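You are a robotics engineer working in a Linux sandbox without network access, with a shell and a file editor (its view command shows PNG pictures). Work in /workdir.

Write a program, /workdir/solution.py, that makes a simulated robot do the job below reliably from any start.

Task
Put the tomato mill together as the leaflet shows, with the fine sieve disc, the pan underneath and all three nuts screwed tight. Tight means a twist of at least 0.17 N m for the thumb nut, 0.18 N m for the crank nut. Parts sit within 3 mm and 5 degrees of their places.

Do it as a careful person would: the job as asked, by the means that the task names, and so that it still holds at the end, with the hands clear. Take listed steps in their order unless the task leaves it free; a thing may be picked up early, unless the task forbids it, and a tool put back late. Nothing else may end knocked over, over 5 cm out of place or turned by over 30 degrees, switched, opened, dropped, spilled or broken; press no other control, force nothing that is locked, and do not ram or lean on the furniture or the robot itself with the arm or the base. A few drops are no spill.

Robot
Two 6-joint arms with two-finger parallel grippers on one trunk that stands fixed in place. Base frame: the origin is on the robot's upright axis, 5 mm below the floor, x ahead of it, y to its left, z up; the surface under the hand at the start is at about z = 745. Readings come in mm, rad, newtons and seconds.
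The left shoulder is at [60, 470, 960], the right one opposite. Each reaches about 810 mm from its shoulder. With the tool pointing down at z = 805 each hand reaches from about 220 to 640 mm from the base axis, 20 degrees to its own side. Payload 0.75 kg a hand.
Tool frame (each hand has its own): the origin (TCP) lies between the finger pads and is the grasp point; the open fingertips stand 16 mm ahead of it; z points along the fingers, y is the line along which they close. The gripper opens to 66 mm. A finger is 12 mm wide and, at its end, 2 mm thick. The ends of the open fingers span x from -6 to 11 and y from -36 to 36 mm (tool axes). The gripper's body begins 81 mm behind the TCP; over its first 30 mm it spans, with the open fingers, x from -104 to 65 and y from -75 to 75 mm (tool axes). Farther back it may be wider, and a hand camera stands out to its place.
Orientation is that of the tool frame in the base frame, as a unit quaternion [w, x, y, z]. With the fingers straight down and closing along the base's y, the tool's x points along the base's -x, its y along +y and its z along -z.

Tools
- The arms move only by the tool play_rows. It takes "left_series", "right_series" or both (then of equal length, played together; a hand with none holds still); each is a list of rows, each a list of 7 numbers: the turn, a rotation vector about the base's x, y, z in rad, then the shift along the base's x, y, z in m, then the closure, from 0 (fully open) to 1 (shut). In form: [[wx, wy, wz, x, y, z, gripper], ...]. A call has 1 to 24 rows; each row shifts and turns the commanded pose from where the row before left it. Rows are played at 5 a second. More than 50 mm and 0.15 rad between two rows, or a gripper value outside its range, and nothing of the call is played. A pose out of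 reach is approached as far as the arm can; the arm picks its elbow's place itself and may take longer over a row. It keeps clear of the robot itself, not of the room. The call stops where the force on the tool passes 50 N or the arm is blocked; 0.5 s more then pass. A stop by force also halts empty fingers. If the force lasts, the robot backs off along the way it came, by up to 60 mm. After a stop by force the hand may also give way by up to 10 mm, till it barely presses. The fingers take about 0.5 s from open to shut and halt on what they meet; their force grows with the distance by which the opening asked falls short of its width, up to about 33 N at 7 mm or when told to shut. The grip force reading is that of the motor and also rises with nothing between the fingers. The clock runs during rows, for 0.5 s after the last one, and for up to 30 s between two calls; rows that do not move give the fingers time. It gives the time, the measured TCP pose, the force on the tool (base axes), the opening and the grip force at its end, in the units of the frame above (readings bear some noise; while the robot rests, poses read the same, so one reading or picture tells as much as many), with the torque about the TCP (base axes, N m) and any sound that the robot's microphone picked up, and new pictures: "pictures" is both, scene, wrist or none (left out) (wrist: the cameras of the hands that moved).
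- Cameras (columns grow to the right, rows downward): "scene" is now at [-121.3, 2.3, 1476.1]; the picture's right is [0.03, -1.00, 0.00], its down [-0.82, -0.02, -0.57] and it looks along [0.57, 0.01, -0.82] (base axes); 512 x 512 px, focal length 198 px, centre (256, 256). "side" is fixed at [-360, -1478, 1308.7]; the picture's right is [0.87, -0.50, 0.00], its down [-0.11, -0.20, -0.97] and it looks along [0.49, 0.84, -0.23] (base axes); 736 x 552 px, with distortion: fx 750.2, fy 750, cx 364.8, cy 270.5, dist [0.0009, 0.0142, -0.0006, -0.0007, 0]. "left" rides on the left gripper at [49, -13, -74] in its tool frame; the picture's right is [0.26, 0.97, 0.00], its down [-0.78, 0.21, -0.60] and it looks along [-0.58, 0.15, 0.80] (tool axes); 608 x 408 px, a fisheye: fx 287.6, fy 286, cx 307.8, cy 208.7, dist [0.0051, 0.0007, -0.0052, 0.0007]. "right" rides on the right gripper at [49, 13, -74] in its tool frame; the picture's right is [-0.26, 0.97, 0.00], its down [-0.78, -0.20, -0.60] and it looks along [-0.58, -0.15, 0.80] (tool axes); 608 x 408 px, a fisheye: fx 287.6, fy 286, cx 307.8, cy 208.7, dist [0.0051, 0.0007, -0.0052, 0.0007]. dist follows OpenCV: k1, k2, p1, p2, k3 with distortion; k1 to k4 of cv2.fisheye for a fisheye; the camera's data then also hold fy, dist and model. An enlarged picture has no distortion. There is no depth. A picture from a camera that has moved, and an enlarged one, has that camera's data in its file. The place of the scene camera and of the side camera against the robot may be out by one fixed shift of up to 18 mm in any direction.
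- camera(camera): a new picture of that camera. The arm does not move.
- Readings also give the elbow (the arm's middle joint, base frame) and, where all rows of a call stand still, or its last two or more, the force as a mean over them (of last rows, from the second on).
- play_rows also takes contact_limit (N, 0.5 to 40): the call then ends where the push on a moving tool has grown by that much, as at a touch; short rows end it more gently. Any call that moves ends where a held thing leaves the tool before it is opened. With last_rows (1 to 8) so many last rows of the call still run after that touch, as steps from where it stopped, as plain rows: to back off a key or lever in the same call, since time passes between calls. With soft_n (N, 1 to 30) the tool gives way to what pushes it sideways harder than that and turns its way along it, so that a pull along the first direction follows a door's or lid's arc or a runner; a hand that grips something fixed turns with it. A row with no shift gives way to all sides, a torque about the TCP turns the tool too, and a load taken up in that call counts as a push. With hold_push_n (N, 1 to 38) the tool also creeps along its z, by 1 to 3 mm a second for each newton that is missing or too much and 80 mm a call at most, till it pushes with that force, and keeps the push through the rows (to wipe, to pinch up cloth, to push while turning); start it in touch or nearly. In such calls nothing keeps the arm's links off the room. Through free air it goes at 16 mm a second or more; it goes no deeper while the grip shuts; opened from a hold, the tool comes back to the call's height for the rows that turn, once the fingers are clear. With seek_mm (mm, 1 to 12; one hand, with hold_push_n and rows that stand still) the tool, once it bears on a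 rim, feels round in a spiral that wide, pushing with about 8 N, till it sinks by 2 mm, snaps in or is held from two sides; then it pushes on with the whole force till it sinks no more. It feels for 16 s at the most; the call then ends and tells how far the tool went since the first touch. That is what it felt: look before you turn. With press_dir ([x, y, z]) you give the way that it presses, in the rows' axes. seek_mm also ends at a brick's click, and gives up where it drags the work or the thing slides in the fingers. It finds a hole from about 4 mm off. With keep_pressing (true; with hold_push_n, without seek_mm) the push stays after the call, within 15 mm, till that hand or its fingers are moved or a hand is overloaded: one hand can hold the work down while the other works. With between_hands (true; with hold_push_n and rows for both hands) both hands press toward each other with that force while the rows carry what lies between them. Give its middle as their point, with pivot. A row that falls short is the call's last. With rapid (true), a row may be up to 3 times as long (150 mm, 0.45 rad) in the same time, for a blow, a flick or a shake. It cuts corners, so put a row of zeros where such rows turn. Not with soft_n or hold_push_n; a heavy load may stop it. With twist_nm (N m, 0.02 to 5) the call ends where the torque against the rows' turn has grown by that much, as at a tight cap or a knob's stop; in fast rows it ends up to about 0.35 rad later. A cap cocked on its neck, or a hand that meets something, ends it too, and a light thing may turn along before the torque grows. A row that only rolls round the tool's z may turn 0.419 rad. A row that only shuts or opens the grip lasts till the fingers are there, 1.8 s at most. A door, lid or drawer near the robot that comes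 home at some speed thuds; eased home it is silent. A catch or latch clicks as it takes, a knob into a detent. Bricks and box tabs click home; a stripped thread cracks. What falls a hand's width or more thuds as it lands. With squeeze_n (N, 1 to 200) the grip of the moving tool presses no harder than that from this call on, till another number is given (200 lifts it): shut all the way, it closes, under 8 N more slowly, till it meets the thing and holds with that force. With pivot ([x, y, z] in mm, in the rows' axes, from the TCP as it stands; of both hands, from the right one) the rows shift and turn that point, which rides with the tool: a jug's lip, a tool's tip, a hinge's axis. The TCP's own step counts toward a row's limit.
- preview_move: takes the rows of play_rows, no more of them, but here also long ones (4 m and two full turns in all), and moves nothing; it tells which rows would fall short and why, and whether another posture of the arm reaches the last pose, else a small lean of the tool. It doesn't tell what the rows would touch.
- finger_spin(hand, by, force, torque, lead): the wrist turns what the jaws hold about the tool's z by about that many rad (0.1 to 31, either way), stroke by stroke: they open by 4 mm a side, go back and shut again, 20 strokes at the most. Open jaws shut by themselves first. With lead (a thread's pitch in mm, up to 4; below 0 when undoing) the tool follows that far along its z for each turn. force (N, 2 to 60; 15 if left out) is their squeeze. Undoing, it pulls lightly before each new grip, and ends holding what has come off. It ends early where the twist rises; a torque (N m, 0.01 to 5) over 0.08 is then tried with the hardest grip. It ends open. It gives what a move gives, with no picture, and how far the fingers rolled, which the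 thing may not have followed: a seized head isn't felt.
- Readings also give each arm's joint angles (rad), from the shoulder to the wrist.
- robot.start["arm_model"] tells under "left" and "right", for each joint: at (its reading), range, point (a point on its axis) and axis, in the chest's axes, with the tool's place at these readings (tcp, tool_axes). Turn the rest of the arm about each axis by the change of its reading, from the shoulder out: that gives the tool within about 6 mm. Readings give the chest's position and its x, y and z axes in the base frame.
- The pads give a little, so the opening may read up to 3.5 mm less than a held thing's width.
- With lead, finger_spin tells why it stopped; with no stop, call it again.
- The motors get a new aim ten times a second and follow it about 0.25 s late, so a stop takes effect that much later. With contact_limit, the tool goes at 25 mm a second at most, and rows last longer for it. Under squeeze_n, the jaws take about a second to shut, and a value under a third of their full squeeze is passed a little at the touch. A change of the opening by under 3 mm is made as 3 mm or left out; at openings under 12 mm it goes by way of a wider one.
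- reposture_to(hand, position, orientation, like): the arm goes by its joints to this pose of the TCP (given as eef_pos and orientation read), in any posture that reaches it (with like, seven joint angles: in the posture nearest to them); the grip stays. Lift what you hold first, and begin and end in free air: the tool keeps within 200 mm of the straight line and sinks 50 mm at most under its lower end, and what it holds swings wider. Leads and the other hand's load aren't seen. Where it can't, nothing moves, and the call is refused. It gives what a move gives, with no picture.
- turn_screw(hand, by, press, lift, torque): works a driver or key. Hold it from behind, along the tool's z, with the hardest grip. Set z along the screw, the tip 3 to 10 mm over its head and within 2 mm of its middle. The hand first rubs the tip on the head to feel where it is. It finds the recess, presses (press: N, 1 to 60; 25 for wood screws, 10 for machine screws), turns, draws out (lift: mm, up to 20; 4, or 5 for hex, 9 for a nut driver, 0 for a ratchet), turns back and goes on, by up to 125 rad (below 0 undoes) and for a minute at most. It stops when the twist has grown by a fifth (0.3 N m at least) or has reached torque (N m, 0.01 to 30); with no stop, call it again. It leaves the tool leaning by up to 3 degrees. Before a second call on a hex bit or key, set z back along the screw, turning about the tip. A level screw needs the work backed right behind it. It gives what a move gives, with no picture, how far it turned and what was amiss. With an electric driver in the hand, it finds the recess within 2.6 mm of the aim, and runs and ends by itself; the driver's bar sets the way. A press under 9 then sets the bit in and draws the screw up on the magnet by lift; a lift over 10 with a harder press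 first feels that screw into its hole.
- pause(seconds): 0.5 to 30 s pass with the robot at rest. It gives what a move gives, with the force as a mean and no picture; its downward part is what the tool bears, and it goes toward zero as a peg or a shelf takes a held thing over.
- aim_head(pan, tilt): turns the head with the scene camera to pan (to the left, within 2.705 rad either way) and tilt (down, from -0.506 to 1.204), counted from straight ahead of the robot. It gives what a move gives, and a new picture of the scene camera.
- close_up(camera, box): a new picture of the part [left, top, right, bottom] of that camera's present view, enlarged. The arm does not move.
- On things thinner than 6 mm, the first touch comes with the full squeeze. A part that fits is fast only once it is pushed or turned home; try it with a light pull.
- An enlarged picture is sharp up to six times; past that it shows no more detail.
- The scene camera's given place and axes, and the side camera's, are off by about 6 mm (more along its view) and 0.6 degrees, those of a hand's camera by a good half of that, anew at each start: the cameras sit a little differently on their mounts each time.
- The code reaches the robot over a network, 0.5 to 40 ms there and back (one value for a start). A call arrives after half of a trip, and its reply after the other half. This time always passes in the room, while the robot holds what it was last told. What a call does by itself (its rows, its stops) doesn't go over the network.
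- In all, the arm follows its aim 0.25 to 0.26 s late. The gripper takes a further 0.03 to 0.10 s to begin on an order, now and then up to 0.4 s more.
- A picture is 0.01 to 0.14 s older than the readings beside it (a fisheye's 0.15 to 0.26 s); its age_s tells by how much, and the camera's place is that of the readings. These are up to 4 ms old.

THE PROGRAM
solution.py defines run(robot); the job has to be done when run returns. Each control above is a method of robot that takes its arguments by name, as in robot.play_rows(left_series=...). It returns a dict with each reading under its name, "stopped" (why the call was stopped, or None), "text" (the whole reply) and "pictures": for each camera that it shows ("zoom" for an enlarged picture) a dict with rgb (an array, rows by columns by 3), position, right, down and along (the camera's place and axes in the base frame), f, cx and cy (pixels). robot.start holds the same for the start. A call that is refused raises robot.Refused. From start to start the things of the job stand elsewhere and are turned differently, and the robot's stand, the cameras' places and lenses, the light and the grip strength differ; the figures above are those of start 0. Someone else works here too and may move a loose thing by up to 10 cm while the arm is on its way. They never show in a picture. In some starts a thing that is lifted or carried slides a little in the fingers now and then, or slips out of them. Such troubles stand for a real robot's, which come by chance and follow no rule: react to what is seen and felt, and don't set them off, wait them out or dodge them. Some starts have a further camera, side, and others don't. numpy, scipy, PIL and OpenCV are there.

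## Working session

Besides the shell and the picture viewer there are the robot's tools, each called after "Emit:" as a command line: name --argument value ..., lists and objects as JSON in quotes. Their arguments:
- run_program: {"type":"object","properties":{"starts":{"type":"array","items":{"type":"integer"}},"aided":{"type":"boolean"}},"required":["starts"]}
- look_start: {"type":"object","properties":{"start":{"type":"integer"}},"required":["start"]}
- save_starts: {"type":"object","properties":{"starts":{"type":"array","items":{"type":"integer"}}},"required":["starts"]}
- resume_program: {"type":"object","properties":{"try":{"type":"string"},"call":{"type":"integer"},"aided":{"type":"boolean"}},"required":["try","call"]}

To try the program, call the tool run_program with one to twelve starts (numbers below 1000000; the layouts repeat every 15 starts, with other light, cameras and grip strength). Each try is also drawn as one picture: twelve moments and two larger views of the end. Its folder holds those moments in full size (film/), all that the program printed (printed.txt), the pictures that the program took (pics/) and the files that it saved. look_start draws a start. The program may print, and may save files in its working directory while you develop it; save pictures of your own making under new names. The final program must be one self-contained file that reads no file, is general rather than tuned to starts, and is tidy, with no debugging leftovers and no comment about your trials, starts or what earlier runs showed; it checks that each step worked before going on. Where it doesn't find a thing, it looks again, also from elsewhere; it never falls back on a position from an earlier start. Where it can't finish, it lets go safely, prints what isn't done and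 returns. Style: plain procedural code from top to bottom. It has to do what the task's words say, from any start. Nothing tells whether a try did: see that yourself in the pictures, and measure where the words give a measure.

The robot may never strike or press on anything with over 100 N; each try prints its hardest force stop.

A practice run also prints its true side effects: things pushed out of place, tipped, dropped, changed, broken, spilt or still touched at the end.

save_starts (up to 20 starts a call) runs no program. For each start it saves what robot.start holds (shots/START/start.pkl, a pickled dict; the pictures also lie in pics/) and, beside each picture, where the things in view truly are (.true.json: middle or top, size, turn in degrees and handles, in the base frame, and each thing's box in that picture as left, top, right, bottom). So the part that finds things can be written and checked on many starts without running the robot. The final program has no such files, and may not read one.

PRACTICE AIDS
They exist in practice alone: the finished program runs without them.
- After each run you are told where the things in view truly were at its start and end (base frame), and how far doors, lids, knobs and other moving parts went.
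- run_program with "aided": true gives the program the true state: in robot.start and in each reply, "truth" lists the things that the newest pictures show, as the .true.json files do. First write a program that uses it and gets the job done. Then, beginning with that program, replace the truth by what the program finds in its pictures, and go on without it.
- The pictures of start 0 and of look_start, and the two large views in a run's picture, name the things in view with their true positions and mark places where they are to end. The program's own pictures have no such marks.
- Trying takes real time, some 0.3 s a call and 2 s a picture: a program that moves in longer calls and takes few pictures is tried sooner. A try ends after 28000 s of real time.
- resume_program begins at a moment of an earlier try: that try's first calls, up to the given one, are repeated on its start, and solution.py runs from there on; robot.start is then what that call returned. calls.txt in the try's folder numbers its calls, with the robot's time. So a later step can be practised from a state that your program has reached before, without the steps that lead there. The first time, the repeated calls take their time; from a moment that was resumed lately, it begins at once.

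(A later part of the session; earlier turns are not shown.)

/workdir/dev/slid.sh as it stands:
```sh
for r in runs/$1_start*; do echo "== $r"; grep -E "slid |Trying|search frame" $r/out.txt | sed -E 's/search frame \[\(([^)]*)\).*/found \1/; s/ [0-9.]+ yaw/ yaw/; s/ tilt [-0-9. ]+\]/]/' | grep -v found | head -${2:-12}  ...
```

Emit:
run_program --starts '[6,26,31,28,25,4]'

```text
start 6: the program ran to its end; ended at 198 s after 78 calls; force stops 0; side effects: none; picture: runs/040_start6/film.png
truly, at the start (base frame, mm): mill frame middle [572.0, 63.0, 821.0], turned -85.0 degrees; catch pan middle [559.0, 423.0, 770.0], turned -86.0 degrees; fine sieve disc middle [488.0, 265.0, 757.0], turned -86.0 degrees; paddle rotor middle [624.0, -128.0, 802.0], turned -79.0 degrees; coil spring middle [674.0, -254.0, 764.0], turned -79.0 degrees; cross bar middle [536.0, -199.0, 761.0], turned -79.0 degrees; crank middle [619.0, -226.0, 767.0], turned -79.0 degrees; thumb nut middle [461.0, -142.0, 754.0], turned -79.0 degrees; thumb nut middle [474.0, -207.0, 754.0], turned -79.0 degrees; crank nut middle [489.0, -277.0, 756.0], turned -79.0 degrees; pan board middle [550.0, 346.0, 743.0], turned -86.0 degrees; coarse sieve disc middle [625.0, 274.0, 759.0], turned -86.0 degrees
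truly, at the end (base frame, mm): mill frame middle [572.0, 63.0, 821.0], turned -85.0 degrees; catch pan middle [559.0, 423.0, 770.0], turned -86.0 degrees; fine sieve disc middle [488.0, 265.0, 757.0], turned -86.0 degrees; paddle rotor middle [624.0, -128.0, 802.0], turned -79.0 degrees; coil spring middle [674.0, -254.0, 764.0], turned -79.0 degrees; cross bar middle [536.0, -199.0, 761.0], turned -79.0 degrees; crank middle [619.0, -226.0, 767.0], turned -79.0 degrees; thumb nut middle [461.0, -142.0, 754.0], turned -79.0 degrees; thumb nut middle [474.0, -207.0, 754.0], turned -79.0 degrees; crank nut middle [489.0, -277.0, 756.0], turned -79.0 degrees; checked towel middle [579.0, -534.0, 760.0], its own corners [[550.0, -528.0, 739.0], [668.0, -471.0, 739.0], [685.0, -560.0, 739.0], [443.0, -644.0, 739.0]], 23% lying open; pan board middle [550.0, 346.0, 743.0], turned -86.0 degrees
Giving up, as the mill is not to be seen. Not done: fetch.
real 330 cpu 97

start 26: the program ran to its end; ended at 374 s after 199 calls; force stops 1, the hardest at 50 N; side effects: none; picture: runs/040_start26/film.png
truly, at the start (base frame, mm): mill frame middle [589.0, -2.0, 825.0], turned -93.0 degrees; catch pan middle [594.0, 345.0, 774.0], turned -92.0 degrees; fine sieve disc middle [508.0, 196.0, 761.0], turned -92.0 degrees; paddle rotor middle [580.0, -213.0, 806.0], turned -97.0 degrees; coil spring middle [589.0, -348.0, 768.0], turned -97.0 degrees; cross bar middle [474.0, -253.0, 765.0], turned -97.0 degrees; crank middle [545.0, -305.0, 771.0], turned -97.0 degrees; thumb nut middle [421.0, -175.0, 758.0], turned -97.0 degrees; thumb nut middle [413.0, -242.0, 758.0], turned -97.0 degrees; crank nut middle [405.0, -313.0, 760.0], turned -97.0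 degrees; pan board middle [577.0, 269.0, 747.0], turned -92.0 degrees; coarse sieve disc middle [641.0, 190.0, 763.0], turned -92.0 degrees; crank board middle [508.0, -257.0, 755.0], turned -97.0 degrees
truly, at the end (base frame, mm): mill frame middle [281.0, -43.0, 825.0], turned 167.0 degrees; catch pan middle [595.0, 348.0, 774.0], turned -93.0 degrees; fine sieve disc middle [507.0, 200.0, 761.0], turned -93.0 degrees; paddle rotor middle [580.0, -213.0, 806.0], turned -97.0 degrees; coil spring middle [589.0, -348.0, 768.0], turned -97.0 degrees; cross bar middle [474.0, -253.0, 765.0], turned -97.0 degrees; crank middle [545.0, -305.0, 771.0], turned -97.0 degrees; thumb nut middle [421.0, -175.0, 758.0], turned -97.0 degrees; thumb nut middle [413.0, -242.0, 758.0], turned -97.0 degrees; crank nut middle [405.0, -313.0, 760.0], turned -97.0 degrees; checked towel middle [510.0, -608.0, 764.0], its own corners [[482.0, -599.0, 743.0], [606.0, -556.0, 743.0], [612.0, -646.0, 743.0], [363.0, -703.0, 743.0]], 23% lying open; crank board middle [508.0, -257.0, 755.0], turned -97.0 degrees
Trying again, as the left arm stopped: stopped in row 21 (left hand): the force on the tool passed its limit at 50 N (the readings are from after the stop); the commanded pose is now the measured one.
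real 488 cpu 92

start 31: the program ran to its end; ended at 283 s after 173 calls; force stops 0; side effects: none; picture: runs/040_start31/film.png
truly, at the start (base frame, mm): mill frame middle [609.0, 85.0, 830.0], turned -84.0 degrees; catch pan middle [565.0, 436.0, 778.0], turned -86.0 degrees; fine sieve disc middle [487.0, 281.0, 765.0], turned -86.0 degrees; paddle rotor middle [621.0, -135.0, 811.0], turned -95.0 degrees; coil spring middle [633.0, -271.0, 773.0], turned -95.0 degrees; cross bar middle [516.0, -178.0, 770.0], turned -95.0 degrees; crank middle [588.0, -228.0, 775.0], turned -95.0 degrees; thumb nut middle [461.0, -101.0, 763.0], turned -95.0 degrees; thumb nut middle [455.0, -168.0, 763.0], turned -95.0 degrees; crank nut middle [448.0, -240.0, 764.0], turned -95.0 degrees; crank board middle [550.0, -182.0, 760.0], turned -95.0 degrees
truly, at the end (base frame, mm): mill frame middle [281.0, -43.0, 830.0], turned 170.0 degrees; catch pan middle [565.0, 436.0, 778.0], turned -86.0 degrees; fine sieve disc middle [487.0, 281.0, 765.0], turned -86.0 degrees; paddle rotor middle [621.0, -135.0, 811.0], turned -95.0 degrees; coil spring middle [633.0, -271.0, 773.0], turned -95.0 degrees; cross bar middle [516.0, -178.0, 770.0], turned -95.0 degrees; crank middle [588.0, -228.0, 775.0], turned -95.0 degrees; thumb nut middle [461.0, -101.0, 763.0], turned -95.0 degrees; thumb nut middle [455.0, -168.0, 763.0], turned -95.0 degrees; crank nut middle [448.0, -240.0, 764.0], turned -95.0 degrees; checked towel middle [578.0, -519.0, 769.0], its own corners [[549.0, -513.0, 747.0], [668.0, -457.0, 747.0], [684.0, -547.0, 747.0], [442.0, -629.0, 748.0]], 23% lying open; pan board middle [554.0, 360.0, 751.0], turned -86.0 degrees
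real 395 cpu 72

start 28: the program ran to its end; ended at 249 s after 144 calls; force stops 0; side effects: none; picture: runs/040_start28/film.png
truly, at the start (base frame, mm): mill frame middle [616.0, 108.0, 831.0], turned -89.0 degrees; catch pan middle [599.0, 460.0, 779.0], turned -92.0 degrees; fine sieve disc middle [508.0, 317.0, 766.0], turned -92.0 degrees; paddle rotor middle [607.0, -99.0, 812.0], turned -86.0 degrees; coil spring middle [640.0, -234.0, 773.0], turned -86.0 degrees; cross bar middle [508.0, -160.0, 770.0], turned -86.0 degrees; crank middle [588.0, -198.0, 776.0], turned -86.0 degrees; thumb nut middle [440.0, -91.0, 763.0], turned -86.0 degrees; thumb nut middle [444.0, -159.0, 763.0], turned -86.0 degrees; crank nut middle [449.0, -232.0, 765.0], turned -86.0 degrees; crank board middle [542.0, -157.0, 760.0], turned -86.0 degrees; checked towel middle [520.0, -490.0, 769.0], its own corners [[492.0, -481.0, 748.0], [615.0, -437.0, 748.0], [623.0, -527.0, 748.0], [374.0, -586.0, 748.0]], 23% lying open; pan board middle [582.0, 388.0, 752.0], turned -92.0 degrees; coarse sieve disc middle [653.0, 312.0, 767.0], turned -92.0 degrees
truly, at the end (base frame, mm): mill frame middle [278.0, -42.0, 831.0], turned 175.0 degrees; catch pan middle [599.0, 460.0, 779.0], turned -92.0 degrees; fine sieve disc middle [508.0, 317.0, 766.0], turned -92.0 degrees; paddle rotor middle [607.0, -99.0, 812.0], turned -86.0 degrees; coil spring middle [640.0, -234.0, 773.0], turned -86.0 degrees; cross bar middle [508.0, -160.0, 770.0], turned -86.0 degrees; crank middle [588.0, -198.0, 776.0], turned -86.0 degrees; thumb nut middle [440.0, -91.0, 763.0], turned -86.0 degrees; thumb nut middle [444.0, -159.0, 763.0], turned -86.0 degrees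; crank nut middle [449.0, -232.0, 765.0], turned -86.0 degrees; checked towel middle [520.0, -490.0, 769.0], its own corners [[492.0, -481.0, 748.0], [615.0, -437.0, 748.0], [623.0, -527.0, 748.0], [374.0, -586.0, 748.0]], 23% lying open; pan board middle [582.0, 388.0, 752.0], turned -92.0 degrees
real 340 cpu 61

start 25: the program ran to its end; ended at 253 s after 147 calls; force stops 0; side effects: none; picture: runs/040_start25/film.png
truly, at the start (base frame, mm): mill frame middle [547.0, 6.0, 824.0], turned -88.0 degrees; catch pan middle [589.0, 349.0, 772.0], turned -92.0 degrees; fine sieve disc middle [504.0, 203.0, 759.0], turned -92.0 degrees; paddle rotor middle [639.0, -221.0, 805.0], turned -93.0 degrees; coil spring middle [657.0, -356.0, 767.0], turned -93.0 degrees; cross bar middle [537.0, -269.0, 763.0], turned -93.0 degrees; crank middle [611.0, -315.0, 769.0], turned -93.0 degrees; thumb nut middle [478.0, -194.0, 757.0], turned -93.0 degrees; thumb nut middle [475.0, -261.0, 757.0], turned -93.0 degrees; crank nut middle [471.0, -332.0, 758.0], turned -93.0 degrees; crank board middle [570.0, -270.0, 754.0], turned -93.0 degrees; pan board middle [572.0, 275.0, 745.0], turned -92.0 degrees; coarse sieve disc middle [638.0, 199.0, 761.0], turned -92.0 degrees
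truly, at the end (base frame, mm): mill frame middle [284.0, -43.0, 824.0], turned 173.0 degrees; catch pan middle [589.0, 349.0, 772.0], turned -92.0 degrees; fine sieve disc middle [504.0, 203.0, 759.0], turned -92.0 degrees; paddle rotor middle [639.0, -221.0, 805.0], turned -93.0 degrees; coil spring middle [657.0, -356.0, 767.0], turned -93.0 degrees; cross bar middle [537.0, -269.0, 763.0], turned -93.0 degrees; crank middle [611.0, -315.0, 769.0], turned -93.0 degrees; thumb nut middle [478.0, -194.0, 757.0], turned -93.0 degrees; thumb nut middle [475.0, -261.0, 757.0], turned -93.0 degrees; crank nut middle [471.0, -332.0, 758.0], turned -93.0 degrees; checked towel middle [510.0, -602.0, 763.0], its own corners [[482.0, -594.0, 741.0], [606.0, -550.0, 741.0], [613.0, -640.0, 741.0], [364.0, -698.0, 742.0]], 23% lying open
real 367 cpu 67

start 4: the program ran to its end; ended at 214 s after 118 calls; force stops 0; side effects: none; picture: runs/040_start4/film.png
truly, at the start (base frame, mm): mill frame middle [618.0, 81.0, 823.0], turned -104.0 degrees; catch pan middle [629.0, 423.0, 772.0], turned -96.0 degrees; fine sieve disc middle [538.0, 290.0, 759.0], turned -96.0 degrees; paddle rotor middle [613.0, -138.0, 804.0], turned -91.0 degrees; coil spring middle [634.0, -271.0, 766.0], turned -91.0 degrees; cross bar middle [512.0, -189.0, 763.0], turned -91.0 degrees; crank middle [587.0, -233.0, 769.0], turned -91.0 degrees; thumb nut middle [452.0, -117.0, 756.0], turned -91.0 degrees; thumb nut middle [451.0, -183.0, 756.0], turned -91.0 degrees; crank nut middle [449.0, -254.0, 758.0], turned -91.0 degrees; crank board middle [545.0, -189.0, 753.0], turned -91.0 degrees; checked towel middle [484.0, -517.0, 762.0], its own corners [[457.0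, -506.0, 741.0], [583.0, -471.0, 741.0], [584.0, -562.0, 741.0], [331.0, -602.0, 741.0]], 23% lying open
truly, at the end (base frame, mm): mill frame middle [286.0, -45.0, 823.0], turned 167.0 degrees; catch pan middle [629.0, 423.0, 772.0], turned -96.0 degrees; fine sieve disc middle [538.0, 290.0, 759.0], turned -96.0 degrees; paddle rotor middle [613.0, -138.0, 804.0], turned -91.0 degrees; coil spring middle [634.0, -271.0, 766.0], turned -91.0 degrees; cross bar middle [512.0, -189.0, 763.0], turned -91.0 degrees; crank middle [587.0, -233.0, 769.0], turned -91.0 degrees; thumb nut middle [452.0, -117.0, 756.0], turned -91.0 degrees; thumb nut middle [451.0, -183.0, 756.0], turned -91.0 degrees; crank nut middle [449.0, -254.0, 758.0], turned -91.0 degrees; checked towel middle [484.0, -517.0, 762.0], its own corners [[457.0, -506.0, 741.0], [583.0, -471.0, 741.0], [584.0, -562.0, 741.0], [331.0, -602.0, 741.0]], 23% lying open
real 339 cpu 62
```

```bash
cd /workdir && sh dev/slid.sh 040
```

```text
== runs/040_start25
70   slid left -170 [293.0 -2.6 yaw -12.7] [ 40.  17. -21.] 4.5 -0.11 [18.5, -26.1, -17.5]
71   slid [  8.   7. -18.] 4.5
98   slid left -158 [295.0 72.9 yaw -49.2] [-15.  -1. -12.] 5.6 -0.08 [-3.4, -13.1, -10.7]
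99   slid [-11.   1.  -9.] 5.9
130   slid right 31 [288.0 -38.0 yaw -95.0] [ -4.  -2. -17.] 4.5 -0.19 [11.4, 14.4, -16.6]
131   slid [ -4.  -2. -17.] 4.5
546,6,2 296,8,-10 296,8,-7 296,8,-10 296,7,-10 274,74,-53 283,-40,-97 

== runs/040_start26
68 Trying again, as the left arm stopped: stopped in row 21 (left hand): the force on the tool passed its limit at 50 N (the readi
95   slid left -170 [292.7 79.6 yaw -33.3] [  4.   8. -13.] 4.3 0.23 [7.5, -15.6, -16.7]
96   slid [  0.   7. -13.] 4.3
122   slid left -144 [295.0 132.1 yaw -56.6] [ -9.   1. -10.] 5.4 -0.15 [0.5, -12.7, -13.3]
123   slid [-8.  1. -9.] 5.4
152   slid right 18 [288.0 -38.0 yaw -95.0] [ -1.  -3. -14.] 6.8 -0.23 [13.2, 15.7, -18.4]
153   slid [ -1.  -3. -14.] 6.5
180   slid right -119 [288.0 -38.0 yaw -101.6] [  7.  -7. -15.] 4.6 0.07 [-1.5, -16.6, -12.9]
181   slid [  0.  -4. -16.] 4.6
588,-4,-3 520,2,-18 292,92,-30 291,91,-29 279,135,-55 279,136,-55 279,135,-55 279,134,-55 305,-41,-113 307,-42,-113 305,-41,-113 305,-42,-113 282,-43,-103 

== runs/040_start28
70   slid left -170 [293.0 104.4 yaw -14.0] [  5.   6. -11.] 4.6 0.09 [5.4, -12.5, -13.9]
71   slid [ -1.   5. -11.] 4.8
96   slid left -170 [295.0 155.6 yaw -38.1] [-10.  -3.  -4.] 5.4 -0.04 [-3.5, -11.0, -2.5]
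97   slid [-8. -2. -2.] 5.6
127   slid right 11 [288.0 -38.0 yaw -92.6] [ -7.  -0. -13.] 4.9 -0.02 [9.5, 13.8, -14.7]
128   slid [ -5.  -2. -13.] 4.9
615,109,1 286,115,-11 287,115,-11 286,115,-11 278,155,-38 278,155,-37 277,-42,-95 

== runs/040_start31
73   slid left -170 [293.0 48.7 yaw -8.8] [ 19.  12. -17.] 4.3 0.07 [9.9, -15.3, -15.1]
74   slid [  4.   8. -17.] 4.3
99   slid left -166 [295.0 106.5 yaw -33.2] [-18.  -4.  -9.] 5.2 -0.09 [-3.7, -14.3, -8.2]
100   slid [-14.  -5.  -5.] 5.7
130   slid right 32 [288.0 -38.0 yaw -93.3] [ -6.   1. -13.] 6.7 -0.06 [12.2, 15.8, -16.3]
131   slid [ -6.   0. -13.] 6.7
156   slid right -68 [288.0 -38.0 yaw -99.6] [ -4.  -2. -16.] 4.5 0.23 [3.2, 19.4, -17.5]
157   slid [ -4.  -2. -16.] 4.5
609,83,6 294,63,-5 293,62,-4 266,104,-33 266,103,-33 293,-32,-107 293,-33,-107 293,-32,-107 282,-43,-100 

== runs/040_start4
70   slid left -162 [292.8 120.0 yaw -29.2] [  2.   7. -13.] 5.2 0.06 [6.2, -14.7, -19.8]
71   slid [ -2.   6. -13.] 5.2
101   slid right 15 [288.0 -38.0 yaw -91.8] [ -6.  -2. -16.] 4.3 -0.11 [8.5, 12.4, -19.9]
102   slid [ -4.  -4. -16.] 4.3
618,83,-14 290,135,-25 289,134,-25 286,-42,-102 

== runs/040_start6
```

```bash
cd /workdir && wc -l src/* && tail -n 30 runs/040_start6/out.txt | cut -c1-250
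```

```text
  311 src/10_arm.py
  195 src/20_camera.py
   78 src/30_shapes.py
   32 src/31_parts.py
  243 src/40_see.py
  129 src/50_find.py
  464 src/60_handle.py
  240 src/70_steps.py
   57 src/80_run.py
 1749 total
51   calib 144 [-0.457 -0.587] 723.6099405526168
57   search frame [(0.74, [586, 63], 0), (0.28, [603, 63], 0), (0.22, [495, 409], 0)]
57   mill 0.31 [581.6 62.1 729.2 yaw 4.3 tilt 0.0 -0.0] 1.0084614366511664
57   mill 0.24 [594.5 63.7 724.9 yaw 3.6 tilt -0.0 -0.0] 1.0211908905691143
61   search frame [(0.23, [543, -409], 0), (0.21, [660, -467], 0), (0.2, [505, -380], 0)]
61   mill 0.21 [542.3 -409.9 725.5 yaw 11.3 tilt 0.0 0.0] 1.0131351695646704
61   mill 0.16 [662.0 -467.4 722.8 yaw -6.8 tilt -0.0 0.0] 1.015569378066719
65   search frame [(0.51, [584, 69], 0), (0.27, [505, 4], 0), (0.26, [503, -171], 0)]
65   mill 0.43 [575.4 67.8 730.8 yaw 4.8 tilt 0.0 0.0] 1.0328648294667813
65   mill 0.2 [505.2 4.4 724.5 yaw 11.8 tilt -0.0 0.0] 1.0192860656790121
70   search frame [(0.51, [591, 77], 0), (0.23, [453, -435], 0), (0.23, [756, -472], 0)]
70   mill 0.28 [586.2 74.5 724.7 yaw 3.8 tilt -0.0 0.0] 1.0446288874395044
70   mill 0.2 [453.7 -434.8 725.6 yaw -7.1 tilt -0.0 -0.0] 1.0178099610370708
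74   search frame [(0.24, [585, -391], 0), (0.22, [579, -625], 0), (0.21, [546, -436], 0)]
74   mill 0.23 [585.8 -391.4 726.5 yaw 1.8 tilt -0.0 -0.0] 1.0143327252607532
74   mill 0.21 [576.9 -623.7 726.2 yaw 23.5 tilt 0.0 -0.0] 1.0043676639928072
74 Giving up, as the mill is not to be seen. Not done: fetch.
78 real 330 cpu 97
```

```bash
cd /workdir && cat src/10_arm.py src/20_camera.py
```

```text
import itertools

import cv2
import numpy as np
from scipy.optimize import least_squares
from scipy.spatial import ConvexHull
from scipy.spatial.transform import Rotation

HANDS = ('left', 'right')
CAMERAS = HANDS + ('scene',)
SIDE = {'left': 1, 'right': -1}
UP = np.array([0., 0., 1.])
LEVEL = np.eye(3)[:2]
MIDDLE = np.array([480., 0., 745.])

# The arms, in mm.
SHOULDER = {hand: np.array([60., 470. * SIDE[hand], 960.]) for hand in HANDS}
UPPER_ARM = np.array([59.55, 0., 300.])
FOREARM, WRIST = 300., 199.8

# What the program knows: the robot, its newest readings, the calibration and where the things are.
S = {}


class Trouble(Exception):
    """A step did not work out."""


# ---------------------------------------------------------------- poses (4 x 4 matrices, mm)

def shift(x, y=None, z=None):
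    T = np.eye(4)
    T[:3, 3] = x if y is None else (x, y, z)
    return T


def turn(vector):
    T = np.eye(4)
    T[:3, :3] = cv2.Rodrigues(np.array(vector, float))[0]
    return T


def rx(degrees):
    return turn([np.radians(degrees), 0, 0])


def ry(degrees):
    return turn([0, np.radians(degrees), 0])


def rz(degrees):
    return turn([0, 0, np.radians(degrees)])


def inv(T):
    return np.linalg.inv(T)


def norm(v):
    return np.linalg.norm(v, axis=-1)


def unit(v):
    return v / np.maximum(norm(v), 1e-9)[..., None]


def apply(T, points):
    return np.asarray(points, float) @ T[:3, :3].T + T[:3, 3]


def wrap(degrees, period=360):
    return (degrees + period / 2) % period - period / 2


def bearing(v):
    return np.degrees(np.arctan2(v[1], v[0]))


def yaw_of(T):
    return bearing([T[0, 0] + T[1, 1], T[1, 0] - T[0, 1]])


def heading_of(T):
    return bearing(T[:3, 2] - T[:3, 0])


def tilt_of(T):
    return np.degrees(np.arccos(np.clip(T[2, 2], -1, 1)))


def between(A, B):
    """The turn and the shift, along the base's axes, that lead from A to B."""
    return np.r_[Rotation.from_matrix(B[:3, :3] @ A[:3, :3].T).as_rotvec(), B[:3, 3] - A[:3, 3]]


def stepped(T, step):
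    """T turned about its own origin and shifted, along the base's axes."""
    N = turn(step[:3]) @ T
    N[:3, 3] = T[:3, 3] + step[3:6]
    return N


def raised(T, height):
    return shift(0, 0, height) @ T


def tool_pose(point, heading, lean=0., roll=0.):
    """The tool at a point. Its camera looks toward the heading and its fingers lean that way; then it rolls."""
    return shift(point) @ rz(heading) @ ry(-lean) @ rz(roll) @ ry(180)


# ---------------------------------------------------------------- kinematics

def forward(hand, q):
    a = np.degrees(q)
    return (shift(SHOULDER[hand]) @ rz(a[0]) @ ry(a[1]) @ shift(UPPER_ARM) @ ry(a[2]) @ shift(0, 0, FOREARM)
            @ rz(a[3]) @ ry(a[4]) @ rz(a[5]) @ shift(0, 0, WRIST))


def inverse(hand, T):
    wrist = T[:3, 3] - WRIST * T[:3, 2] - SHOULDER[hand]
    upper, crook = norm(UPPER_ARM), np.arctan2(UPPER_ARM[0], UPPER_ARM[2])
    bend = np.arccos(np.clip((wrist @ wrist - upper ** 2 - FOREARM ** 2) / (2 * upper * FOREARM), -1, 1))
    waist = np.arctan2(wrist[1], wrist[0])
    shoulder = (np.arctan2(norm(wrist[:2]), wrist[2]) - crook
                - np.arctan2(FOREARM * np.sin(bend), upper + FOREARM * np.cos(bend)))
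    M = (turn([0, 0, waist]) @ turn([0, shoulder + bend + crook, 0])).T @ T
    return np.array([waist, shoulder, bend + crook, np.arctan2(M[1, 2], M[0, 2]),
                     np.arccos(np.clip(M[2, 2], -1, 1)), np.arctan2(M[2, 1], -M[2, 0])])


def true_pose(hand, q):
    """Where the tool truly is when the joints read q."""
    return S['base'][hand] @ forward(hand, q + S['offsets'][hand])


def joints_for(hand, T):
    """What the joints read when the tool truly is at T."""
    return inverse(hand, inv(S['base'][hand]) @ T) - S['offsets'][hand]


def reachable(hand, T):
    q = joints_for(hand, T)
    return q[1] < 1.17 and 0.5 < q[2] < 2.9 and abs(q[3]) < 2 and 0.35 < q[4] < 2.12 and abs(q[5]) < 3


def strain(hand, T):
    """How far the elbow is straighter than is good for fine moves, in rad."""
    return max(0.9 - joints_for(hand, T)[2], 0)


def slack(q):
    """How far the command leads each joint while it turns backward and forward, from weight and friction."""
    load = 1.3 * np.cos(q[1]) + 6.6 * np.sin(q[1]) + 3.9 * np.sin(q[1] + q[2])
    return np.array([[-1.5, -3 - 3.7 * load, -16, -3, -4, -3], [1.5, -2, -3, 3, 4, 3]]) / 1000


def read_pose(hand):
    w, x, y, z = S['now'][hand + '_orientation']
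    return shift(S['now'][hand + '_eef_pos']) @ turn(Rotation.from_quat([x, y, z, w]).as_rotvec())


def joints(hand):
    return inverse(hand, read_pose(hand))


def tool(hand):
    return true_pose(hand, joints(hand))


def gap(hand):
    return S['now'][hand + '_finger_gap']


def bears_down(hand):
    """Whether the hand pushes on something below it, by more than the joints' friction makes out."""
    return S['now'][hand + '_ft_force'][2] > 7


# ---------------------------------------------------------------- moving

def send(hand, rows, **options):
    try:
        S['now'] = S['robot'].play_rows(**{hand + '_series': rows}, **options)
    except S['robot'].Refused as refusal:
        raise Trouble('the %s arm refused to move: %s' % (hand, refusal))
    return S['now']['stopped'] or 'out of reach' * ('out of reach' in S['now']['text'])


def play(hand, aims, rest=0, **options):
    """Commands a series of joint angles, a row or more each, and notes how far the joints stay behind.
    A stretched arm's shoulder goes slowly, or its effort would read as a force on the tool."""
    last = forward(hand, joints(hand) + S['lag'][hand])
    rows = []
    for q in aims:
        pose, before = forward(hand, q), inverse(hand, last)
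        step = between(last, pose)
        effort = abs(q[1] - before[1]) / max(min(q[2], before[2]) ** 3, 0.6) * min(1 + S['stops'] / 2, 3)
        count = int(max(norm(step[:3]) / 0.148, norm(step[3:]) / 49, effort / 0.018)) + 1
        rows += [np.r_[step[:3] / count, step[3:] / count / 1000, S['closure'][hand]].tolist()] * count
        last = pose
    rows += [[0.] * 6 + [S['closure'][hand]]] * rest
    for first in range(0, len(rows), 24):
        stopped = send(hand, rows[first:first + 24], **options)
        if stopped:
            S['lag'][hand] = slack(joints(hand)).mean(0)
            S['stops'] += 'force' in stopped
            raise Trouble('the %s arm stopped: %s' % (hand, stopped))
    S['lag'][hand] = inverse(hand, last) - joints(hand)


def move(hand, *poses, speed=30., rest=0, straight=True, touching=False):
    """Goes through the poses at so many mm a row, in straight lines or by its joints, leading each by its slack."""
    last = tool(hand)
    path = [joints(hand)]
    for pose in poses:
        step, start = between(last, pose), path[-1]
        change = joints_for(hand, pose) - start
        angle = norm(step[:3]) if straight else abs(change).max()
        count = int(max(norm(step[3:]) / speed, angle / min(0.125, speed / 120))) + 1
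        shares = list(np.arange(1, count + 1) / count)
        if norm(step[3:]) / count > 10:
            shares[-1:] = [1 - 0.4 / count, 1 - 0.1 / count, 1]
        path += [joints_for(hand, stepped(last, step * k)) if straight else start + change * k for k in shares]
        last = pose
    lead, aims = S['lag'][hand], []
    for before, q in zip(path, path[1:]):
        lead = np.clip(lead + (q - before) * [1, 6, 2, 1, 1, 1], *slack(q))
        aims.append(q + lead)
    play(hand, aims, rest)
    if not touching:
        S['lag'][hand] += 0.6 * (np.clip(S['lag'][hand], *slack(path[-1])) - S['lag'][hand])


def relax(hand):
    """Takes the push off what the hand touches."""
    q = joints(hand)
    play(hand, [q + slack(q).mean(0)])


def eased(hand, T, axis=None, bend=0.8):
    """The pose, leaned about an axis or away from the shoulder, as little as lets the elbow bend that far."""
    axis = np.cross(unit((T[:3, 3] - SHOULDER[hand]) * [1, 1, 0]), UP) if axis is None else axis
    poses = [stepped(T, np.r_[axis * np.radians(lean), 0, 0, 0]) for lean in sorted(range(-70, 70, 2), key=abs)]
    poses = [pose for pose in poses if reachable(hand, pose)]
    if not poses:
        raise Trouble('the %s arm cannot reach there' % hand)
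    return max(poses, key=lambda pose: min(joints_for(hand, pose)[2], bend))


def travel(hand, goal, height, speed=35.):
    """Goes up to a height over the table, across, and down to the goal."""
    start, end = (eased(hand, raised(T, max(S['table'] + height - T[2, 3], 0))) for T in (tool(hand), goal))
    if start[2, 3] > tool(hand)[2, 3] + 3:
        move(hand, start, speed=speed)
    move(hand, end, speed=speed, straight=False)
    if end[2, 3] > goal[2, 3]:
        move(hand, goal, speed=speed)


def jacobian(hand, point):
    here = tool(hand) @ shift(point)
    return np.array([between(here, true_pose(hand, joints(hand) + 1e-4 * e) @ shift(point)) / 1e-4
                     for e in np.eye(6)]).T


def correction(J, error, weights):
    """The change of the joints that takes an error out. The shoulder sticks, so the others make it."""
    return np.linalg.lstsq(J * weights[:, None] * [1, 0, 1, 1, 1, 1], error * weights, rcond=1e-9)[0]


def nudge(hand, change):
    """Turns the joints by a little, keeping any push."""
    q, lag = joints(hand), S['lag'][hand]
    back, ahead = slack(q)
    lead = np.clip(lag + change * [1, 3, 1, 1, 1, 1], np.minimum(back, lag), np.maximum(ahead, lag))
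    play(hand, [q + change + lead])


def settle(hand, goal, within=0.7, height=1.2, tilt=0.8, point=(0, 0, 0), tries=7):
    """Trims the tool onto the goal."""
    weights = 1 / np.r_[np.radians([tilt, tilt, tilt / 2]), within, within, height]
    for attempt in range(tries):
        error = between(tool(hand) @ shift(point), goal @ shift(point))
        if max(norm(part) for part in np.split(error * weights, [3, 5])) < 1:
            break
        J = jacobian(hand, point)
        change = correction(J, error, weights)
        if norm((error - J @ change) * weights) > 0.8 and attempt < tries - 2:
            move(hand, goal, speed=3)
        else:
            nudge(hand, 0.7 * change)


def roll(hand, angle, step=0.41, **options):
    """Rolls the wrist alone, to an angle; tells whether it got there."""
    aim = joints(hand) + S['lag'][hand]
    count = int(abs(angle - aim[5]) / step) + 1
    row = np.r_[forward(hand, aim)[:3, 2] * (angle - aim[5]) / count, 0, 0, 0, S['closure'][hand]].tolist()
    stopped = any(send(hand, [row] * min(count - first, 24), **options) for first in range(0, count, 24))
    S['lag'][hand] = slack(aim).mean(0) if stopped else np.r_[aim[:5], angle] - joints(hand)
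    return not stopped


def jaws(hand, opening, squeeze=200):
    """Opens the fingers to so many mm, or shuts them at 0."""
    S['closure'][hand] = float(np.clip(1 - opening / 66, 0, 1))
    play(hand, [], rest=2, squeeze_n=squeeze)
    return gap(hand)


# ---------------------------------------------------------------- cameras

def given_place(picture):
    axes = np.c_[picture['right'], picture['down'], picture['along']]
    return shift(picture['position']) @ turn(Rotation.from_matrix(axes).as_rotvec())


def camera_place(camera, given):
    """Where a camera truly is, from where it is said to be."""
    if camera == 'scene':
        return S['base'][camera] @ given
    mount = S['mount'][camera]
    return true_pose(camera, inverse(camera, given @ inv(mount))) @ mount @ S['askew'][camera]


def snap(camera, box):
    picture = S['robot'].close_up(camera=camera, box=[int(round(v)) for v in box])['pictures']['zoom']
    given = given_place(picture)
    return {'camera': camera, 'rgb': np.ascontiguousarray(picture['rgb'], np.uint8), 'f': picture['f'],
            'centre': np.array([picture['cx'], picture['cy']]) - 0.5,
            'given': given, 'place': camera_place(camera, given),
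            'hands': [(tool(hand), gap(hand)) for hand in HANDS]}


def look(camera, point, radius):
    """An enlarged picture of what lies within the radius round a point."""
    lens = S['lens'][camera]
    given = given_place(lens) if camera == 'scene' else read_pose(camera) @ S['mount'][camera]
    x, y, z = apply(inv(camera_place(camera, given)), point)
    if camera == 'scene':
        middle, half = np.array([x, y]) / z, radius / z
    else:
        middle, half = unit(np.array([x, y])) * np.arctan2(np.hypot(x, y), z), np.arctan(radius / norm([x, y, z]))
    size = np.array(lens['rgb'].shape[1::-1])
    half = np.clip(half * lens['f'], size[0] / 12, size[1] / 2 - 4)
    middle = np.clip(middle * lens['f'] + [lens['cx'], lens['cy']], half, size - half)
    return snap(camera, np.r_[middle - half, middle + half])


def scene_tiles():
    lens = S['lens']['scene']
    size = 2 * round(lens['f'] / 4)
    corners = [np.round([lens['cx'] + i * size, lens['cy'] + j * size]) for j in (-1, 0) for i in (-1.5, -0.5, 0.5)]
    return [snap('scene', np.r_[corner, corner + size]) for corner in corners]


def survey():
    """One large picture of the whole table, from enlarged pictures of the scene camera."""
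    tiles = scene_tiles()
    return dict(tiles[0], rgb=np.vstack([np.hstack([tile['rgb'] for tile in row]) for row in (tiles[:3], tiles[3:])]))


def project(view, points):
    local = (points - view['place'][:3, 3]) @ view['place'][:3, :3]
    return local[..., :2] / np.maximum(local[..., 2:], 1.) * view['f'] + view['centre']


def rays(view, pixels):
    flat = (np.atleast_2d(pixels) - view['centre']) / view['f']
    return unit(np.c_[flat, np.ones(len(flat))]) @ view['place'][:3, :3].T


# ---------------------------------------------------------------- calibration

def parked(hand):
    return tool_pose([300, 480 * SIDE[hand], 1060], 0)


def matched_spots(views):
    """Pairs of pictures, with the pixels at which both show the same spots."""
    sift = cv2.SIFT_create(1800, contrastThreshold=0.008, enable_precise_upscale=True)
    found, pairs = [], []
    for view in views:
        dark = (cv2.GaussianBlur(view['rgb'].max(2), (0, 0), 2) < 75).astype(np.uint8)
        robot = cv2.dilate(cv2.erode(dark, np.ones((15, 15))), np.ones((31, 31)))
        keys, marks = sift.detectAndCompute(cv2.cvtColor(view['rgb'], cv2.COLOR_RGB2GRAY), 1 - robot)
        if len(keys) > 20:
            found.append((view, np.array([key.pt for key in keys]), np.sqrt(marks / marks.sum(1, keepdims=True))))
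    for index, (a, pixels_a, marks_a) in enumerate(found):
        for b, pixels_b, marks_b in found[:index]:
            if a['camera'] == b['camera'] == 'scene':
                continue
            alike = marks_a @ marks_b.T
            own, partner = np.arange(len(alike)), alike.argmax(1)
            best, mutual = alike.max(1), alike.argmax(0)[partner] == own
            alike[own, partner] = 0
            clear = mutual & (1 - best < 0.6 * (1 - alike.max(1)))
            if clear.sum() < 16:
                continue
            at_a, at_b = pixels_a[clear], pixels_b[partner[clear]]
            agree = cv2.findEssentialMat((at_a - a['centre']) / a['f'], (at_b - b['centre']) / b['f'], np.eye(3),
                                         cv2.RANSAC, 0.999, 0.004)[1]
            if agree is not None and agree.sum() >= 14:
                pairs.append((a, b, at_a[agree.ravel() > 0], at_b[agree.ravel() > 0]))
    return pairs


def table_plane(pairs):
    """The lowest level that many matched spots lie on, as its slopes and its height in the middle of the work."""
    spots = []
    for a, b, at_a, at_b in pairs:
        ray_a, ray_b = rays(a, at_a), rays(b, at_b)
        across = np.cross(ray_a, ray_b)
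        reach = (np.cross(b['place'][:3, 3] - a['place'][:3, 3], ray_b) * across).sum(1) / (norm(across) ** 2 + 1e-12)
        spots += list((a['place'][:3, 3] + reach[:, None] * ray_a)[norm(across) > 0.25])
    spots = np.array(spots)
    spots = spots[(norm(spots[:, :2] - MIDDLE[:2]) < 600) & (abs(spots[:, 2] - MIDDLE[2]) < 40)]
    terms = np.c_[spots[:, :2] - MIDDLE[:2], np.ones(len(spots))]
    _, cell, crowd = np.unique(spots[:, :2] // 30, axis=0, return_inverse=True, return_counts=True)
    weights = 1 / (crowd[cell.ravel()] + 2)
    slopes = np.linspace(-0.012, 0.012, 13)
    planes = np.array([(a, b, z) for a in slopes for b in slopes for z in np.arange(-30, 30) + MIDDLE[2]])
    scores = [weights @ (np.exp(-0.5 * above ** 2) - 3. * (abs(above + 10) < 3))
              for above in (spots[:, 2] - terms @ plane for plane in planes)]
    plane = planes[np.argmax(scores)]
    for _ in range(5):
        near = np.sqrt(weights) * np.exp(-0.15 * (spots[:, 2] - terms @ plane) ** 2)
        plane = np.linalg.lstsq(terms * near[:, None], spots[:, 2] * near, rcond=None)[0]
    return plane


def solve_calibration(views):
    """Finds how the arms stand, their joints' offsets and the cameras' seats that make all pictures agree."""
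    pairs = matched_spots(views)
    for camera in CAMERAS:
        if sum(len(at) for a, b, at, _ in pairs if camera in (a['camera'], b['camera'])) < 150:
            raise Trouble('the %s camera shows too little to calibrate by' % camera)
    pivots = (MIDDLE, MIDDLE, S['lens']['scene']['position'])
    spread = np.r_[[0.015, 0.015, 0.02, 12, 12, 12] * 3, [1e-6, 0.01, 0.015, 0.05, 0.05, 0.05] * 2,
                   [0.006, 0.006, 0.006, 3, 3, 6] * 2]

    def misses(x):
        values = (x * spread).reshape(7, 6)
        S['base'] = {camera: stepped(shift(pivot), step) @ inv(shift(pivot))
                     for camera, pivot, step in zip(CAMERAS, pivots, values)}
        S['offsets'] = dict(zip(HANDS, values[3:]))
        S['askew'] = {hand: stepped(np.eye(4), step) for hand, step in zip(HANDS, values[5:])}
        for view in views:
            view['place'] = camera_place(view['camera'], view['given'])
        out = [np.repeat(x / 3, 16)]
        for hand in HANDS:
            usual = tool_pose([400, 250 * SIDE[hand], 850], 0)
            out.append(np.repeat((true_pose(hand, inverse(hand, usual)) - usual)[:3, 3] / 8, 16))
        for a, b, at_a, at_b in pairs:
            base = unit(a['place'][:3, 3] - b['place'][:3, 3])
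            ray_a, ray_b = rays(a, at_a), rays(b, at_b)
            across_a, across_b = np.cross(base, ray_a), np.cross(base, ray_b)
            out.append((across_a * ray_b).sum(1) / np.hypot(norm(across_a), norm(across_b)) / 0.001)
        return np.concatenate(out)

    x = least_squares(misses, np.zeros(len(spread)), loss='soft_l1', f_scale=3, max_nfev=8).x
    x = least_squares(misses, x, loss='cauchy', max_nfev=12).x
    if np.median(abs(misses(x))) > 1.5:
        raise Trouble('the pictures do not agree on a calibration')
    rise_x, rise_y, S['table'] = table_plane(pairs)
    for camera in CAMERAS:
        S['base'][camera] = shift(MIDDLE) @ turn([-rise_y, rise_x, 0]) @ shift(-MIDDLE) @ S['base'][camera]
    print('  calib', len(pairs), np.degrees([rise_x, rise_y]), S['table'])  # DEV


def calibration_views(hand, drift):
    """Pictures of the work from postures that move every joint."""
    views = []
    for x, y, z, heading, lean, roll in (
            (330, 400, 1000, -25, 10, 0), (440, 400, 940, -25, 0, -55), (480, 300, 960, -25, 20, -80),
            (470, 220, 990, -30, 20, 50), (400, 300, 930, 20, 0, 0), (330, 250, 900, -35, 15, 25),
            (300, 120, 930, -70, 15, 80), (290, 30, 970, -55, 0, 30), (350, 130, 1000, -20, 25, -25),
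            (400, 230, 1020, -50, -10, 0)):
        side = SIDE[hand]
        move(hand, tool_pose([x - drift, y * side, z + drift], heading * side, lean, roll * side), speed=40, rest=3)
        views.append(snap(hand, [104, 4, 504, 404]))
    move(hand, parked(hand), speed=45)
    return views


def calibrate(robot):
    S.update(robot=robot, now=robot.start, lens=dict(robot.start['pictures']), closure=dict.fromkeys(HANDS, 0.),
             base=dict.fromkeys(CAMERAS, np.eye(4)), offsets=dict.fromkeys(HANDS, np.zeros(6)),
             askew=dict.fromkeys(HANDS, np.eye(4)))
    S['lag'] = {hand: slack(joints(hand)).mean(0) for hand in HANDS}
    S['mount'] = {hand: inv(read_pose(hand)) @ given_place(S['lens'][hand]) for hand in HANDS}
    for hand in HANDS:
        move(hand, parked(hand), speed=45)
    S['lens']['scene'] = robot.aim_head(pan=0., tilt=0.85)['pictures']['scene']
    views = []
    for drift in (0, 15, 30):
        views += calibration_views('left', drift) + calibration_views('right', drift)
        try:
            solve_calibration(views + scene_tiles())
            return views
        except Trouble as trouble:
            print(trouble)
    raise Trouble('the arms and cameras could not be calibrated')
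```

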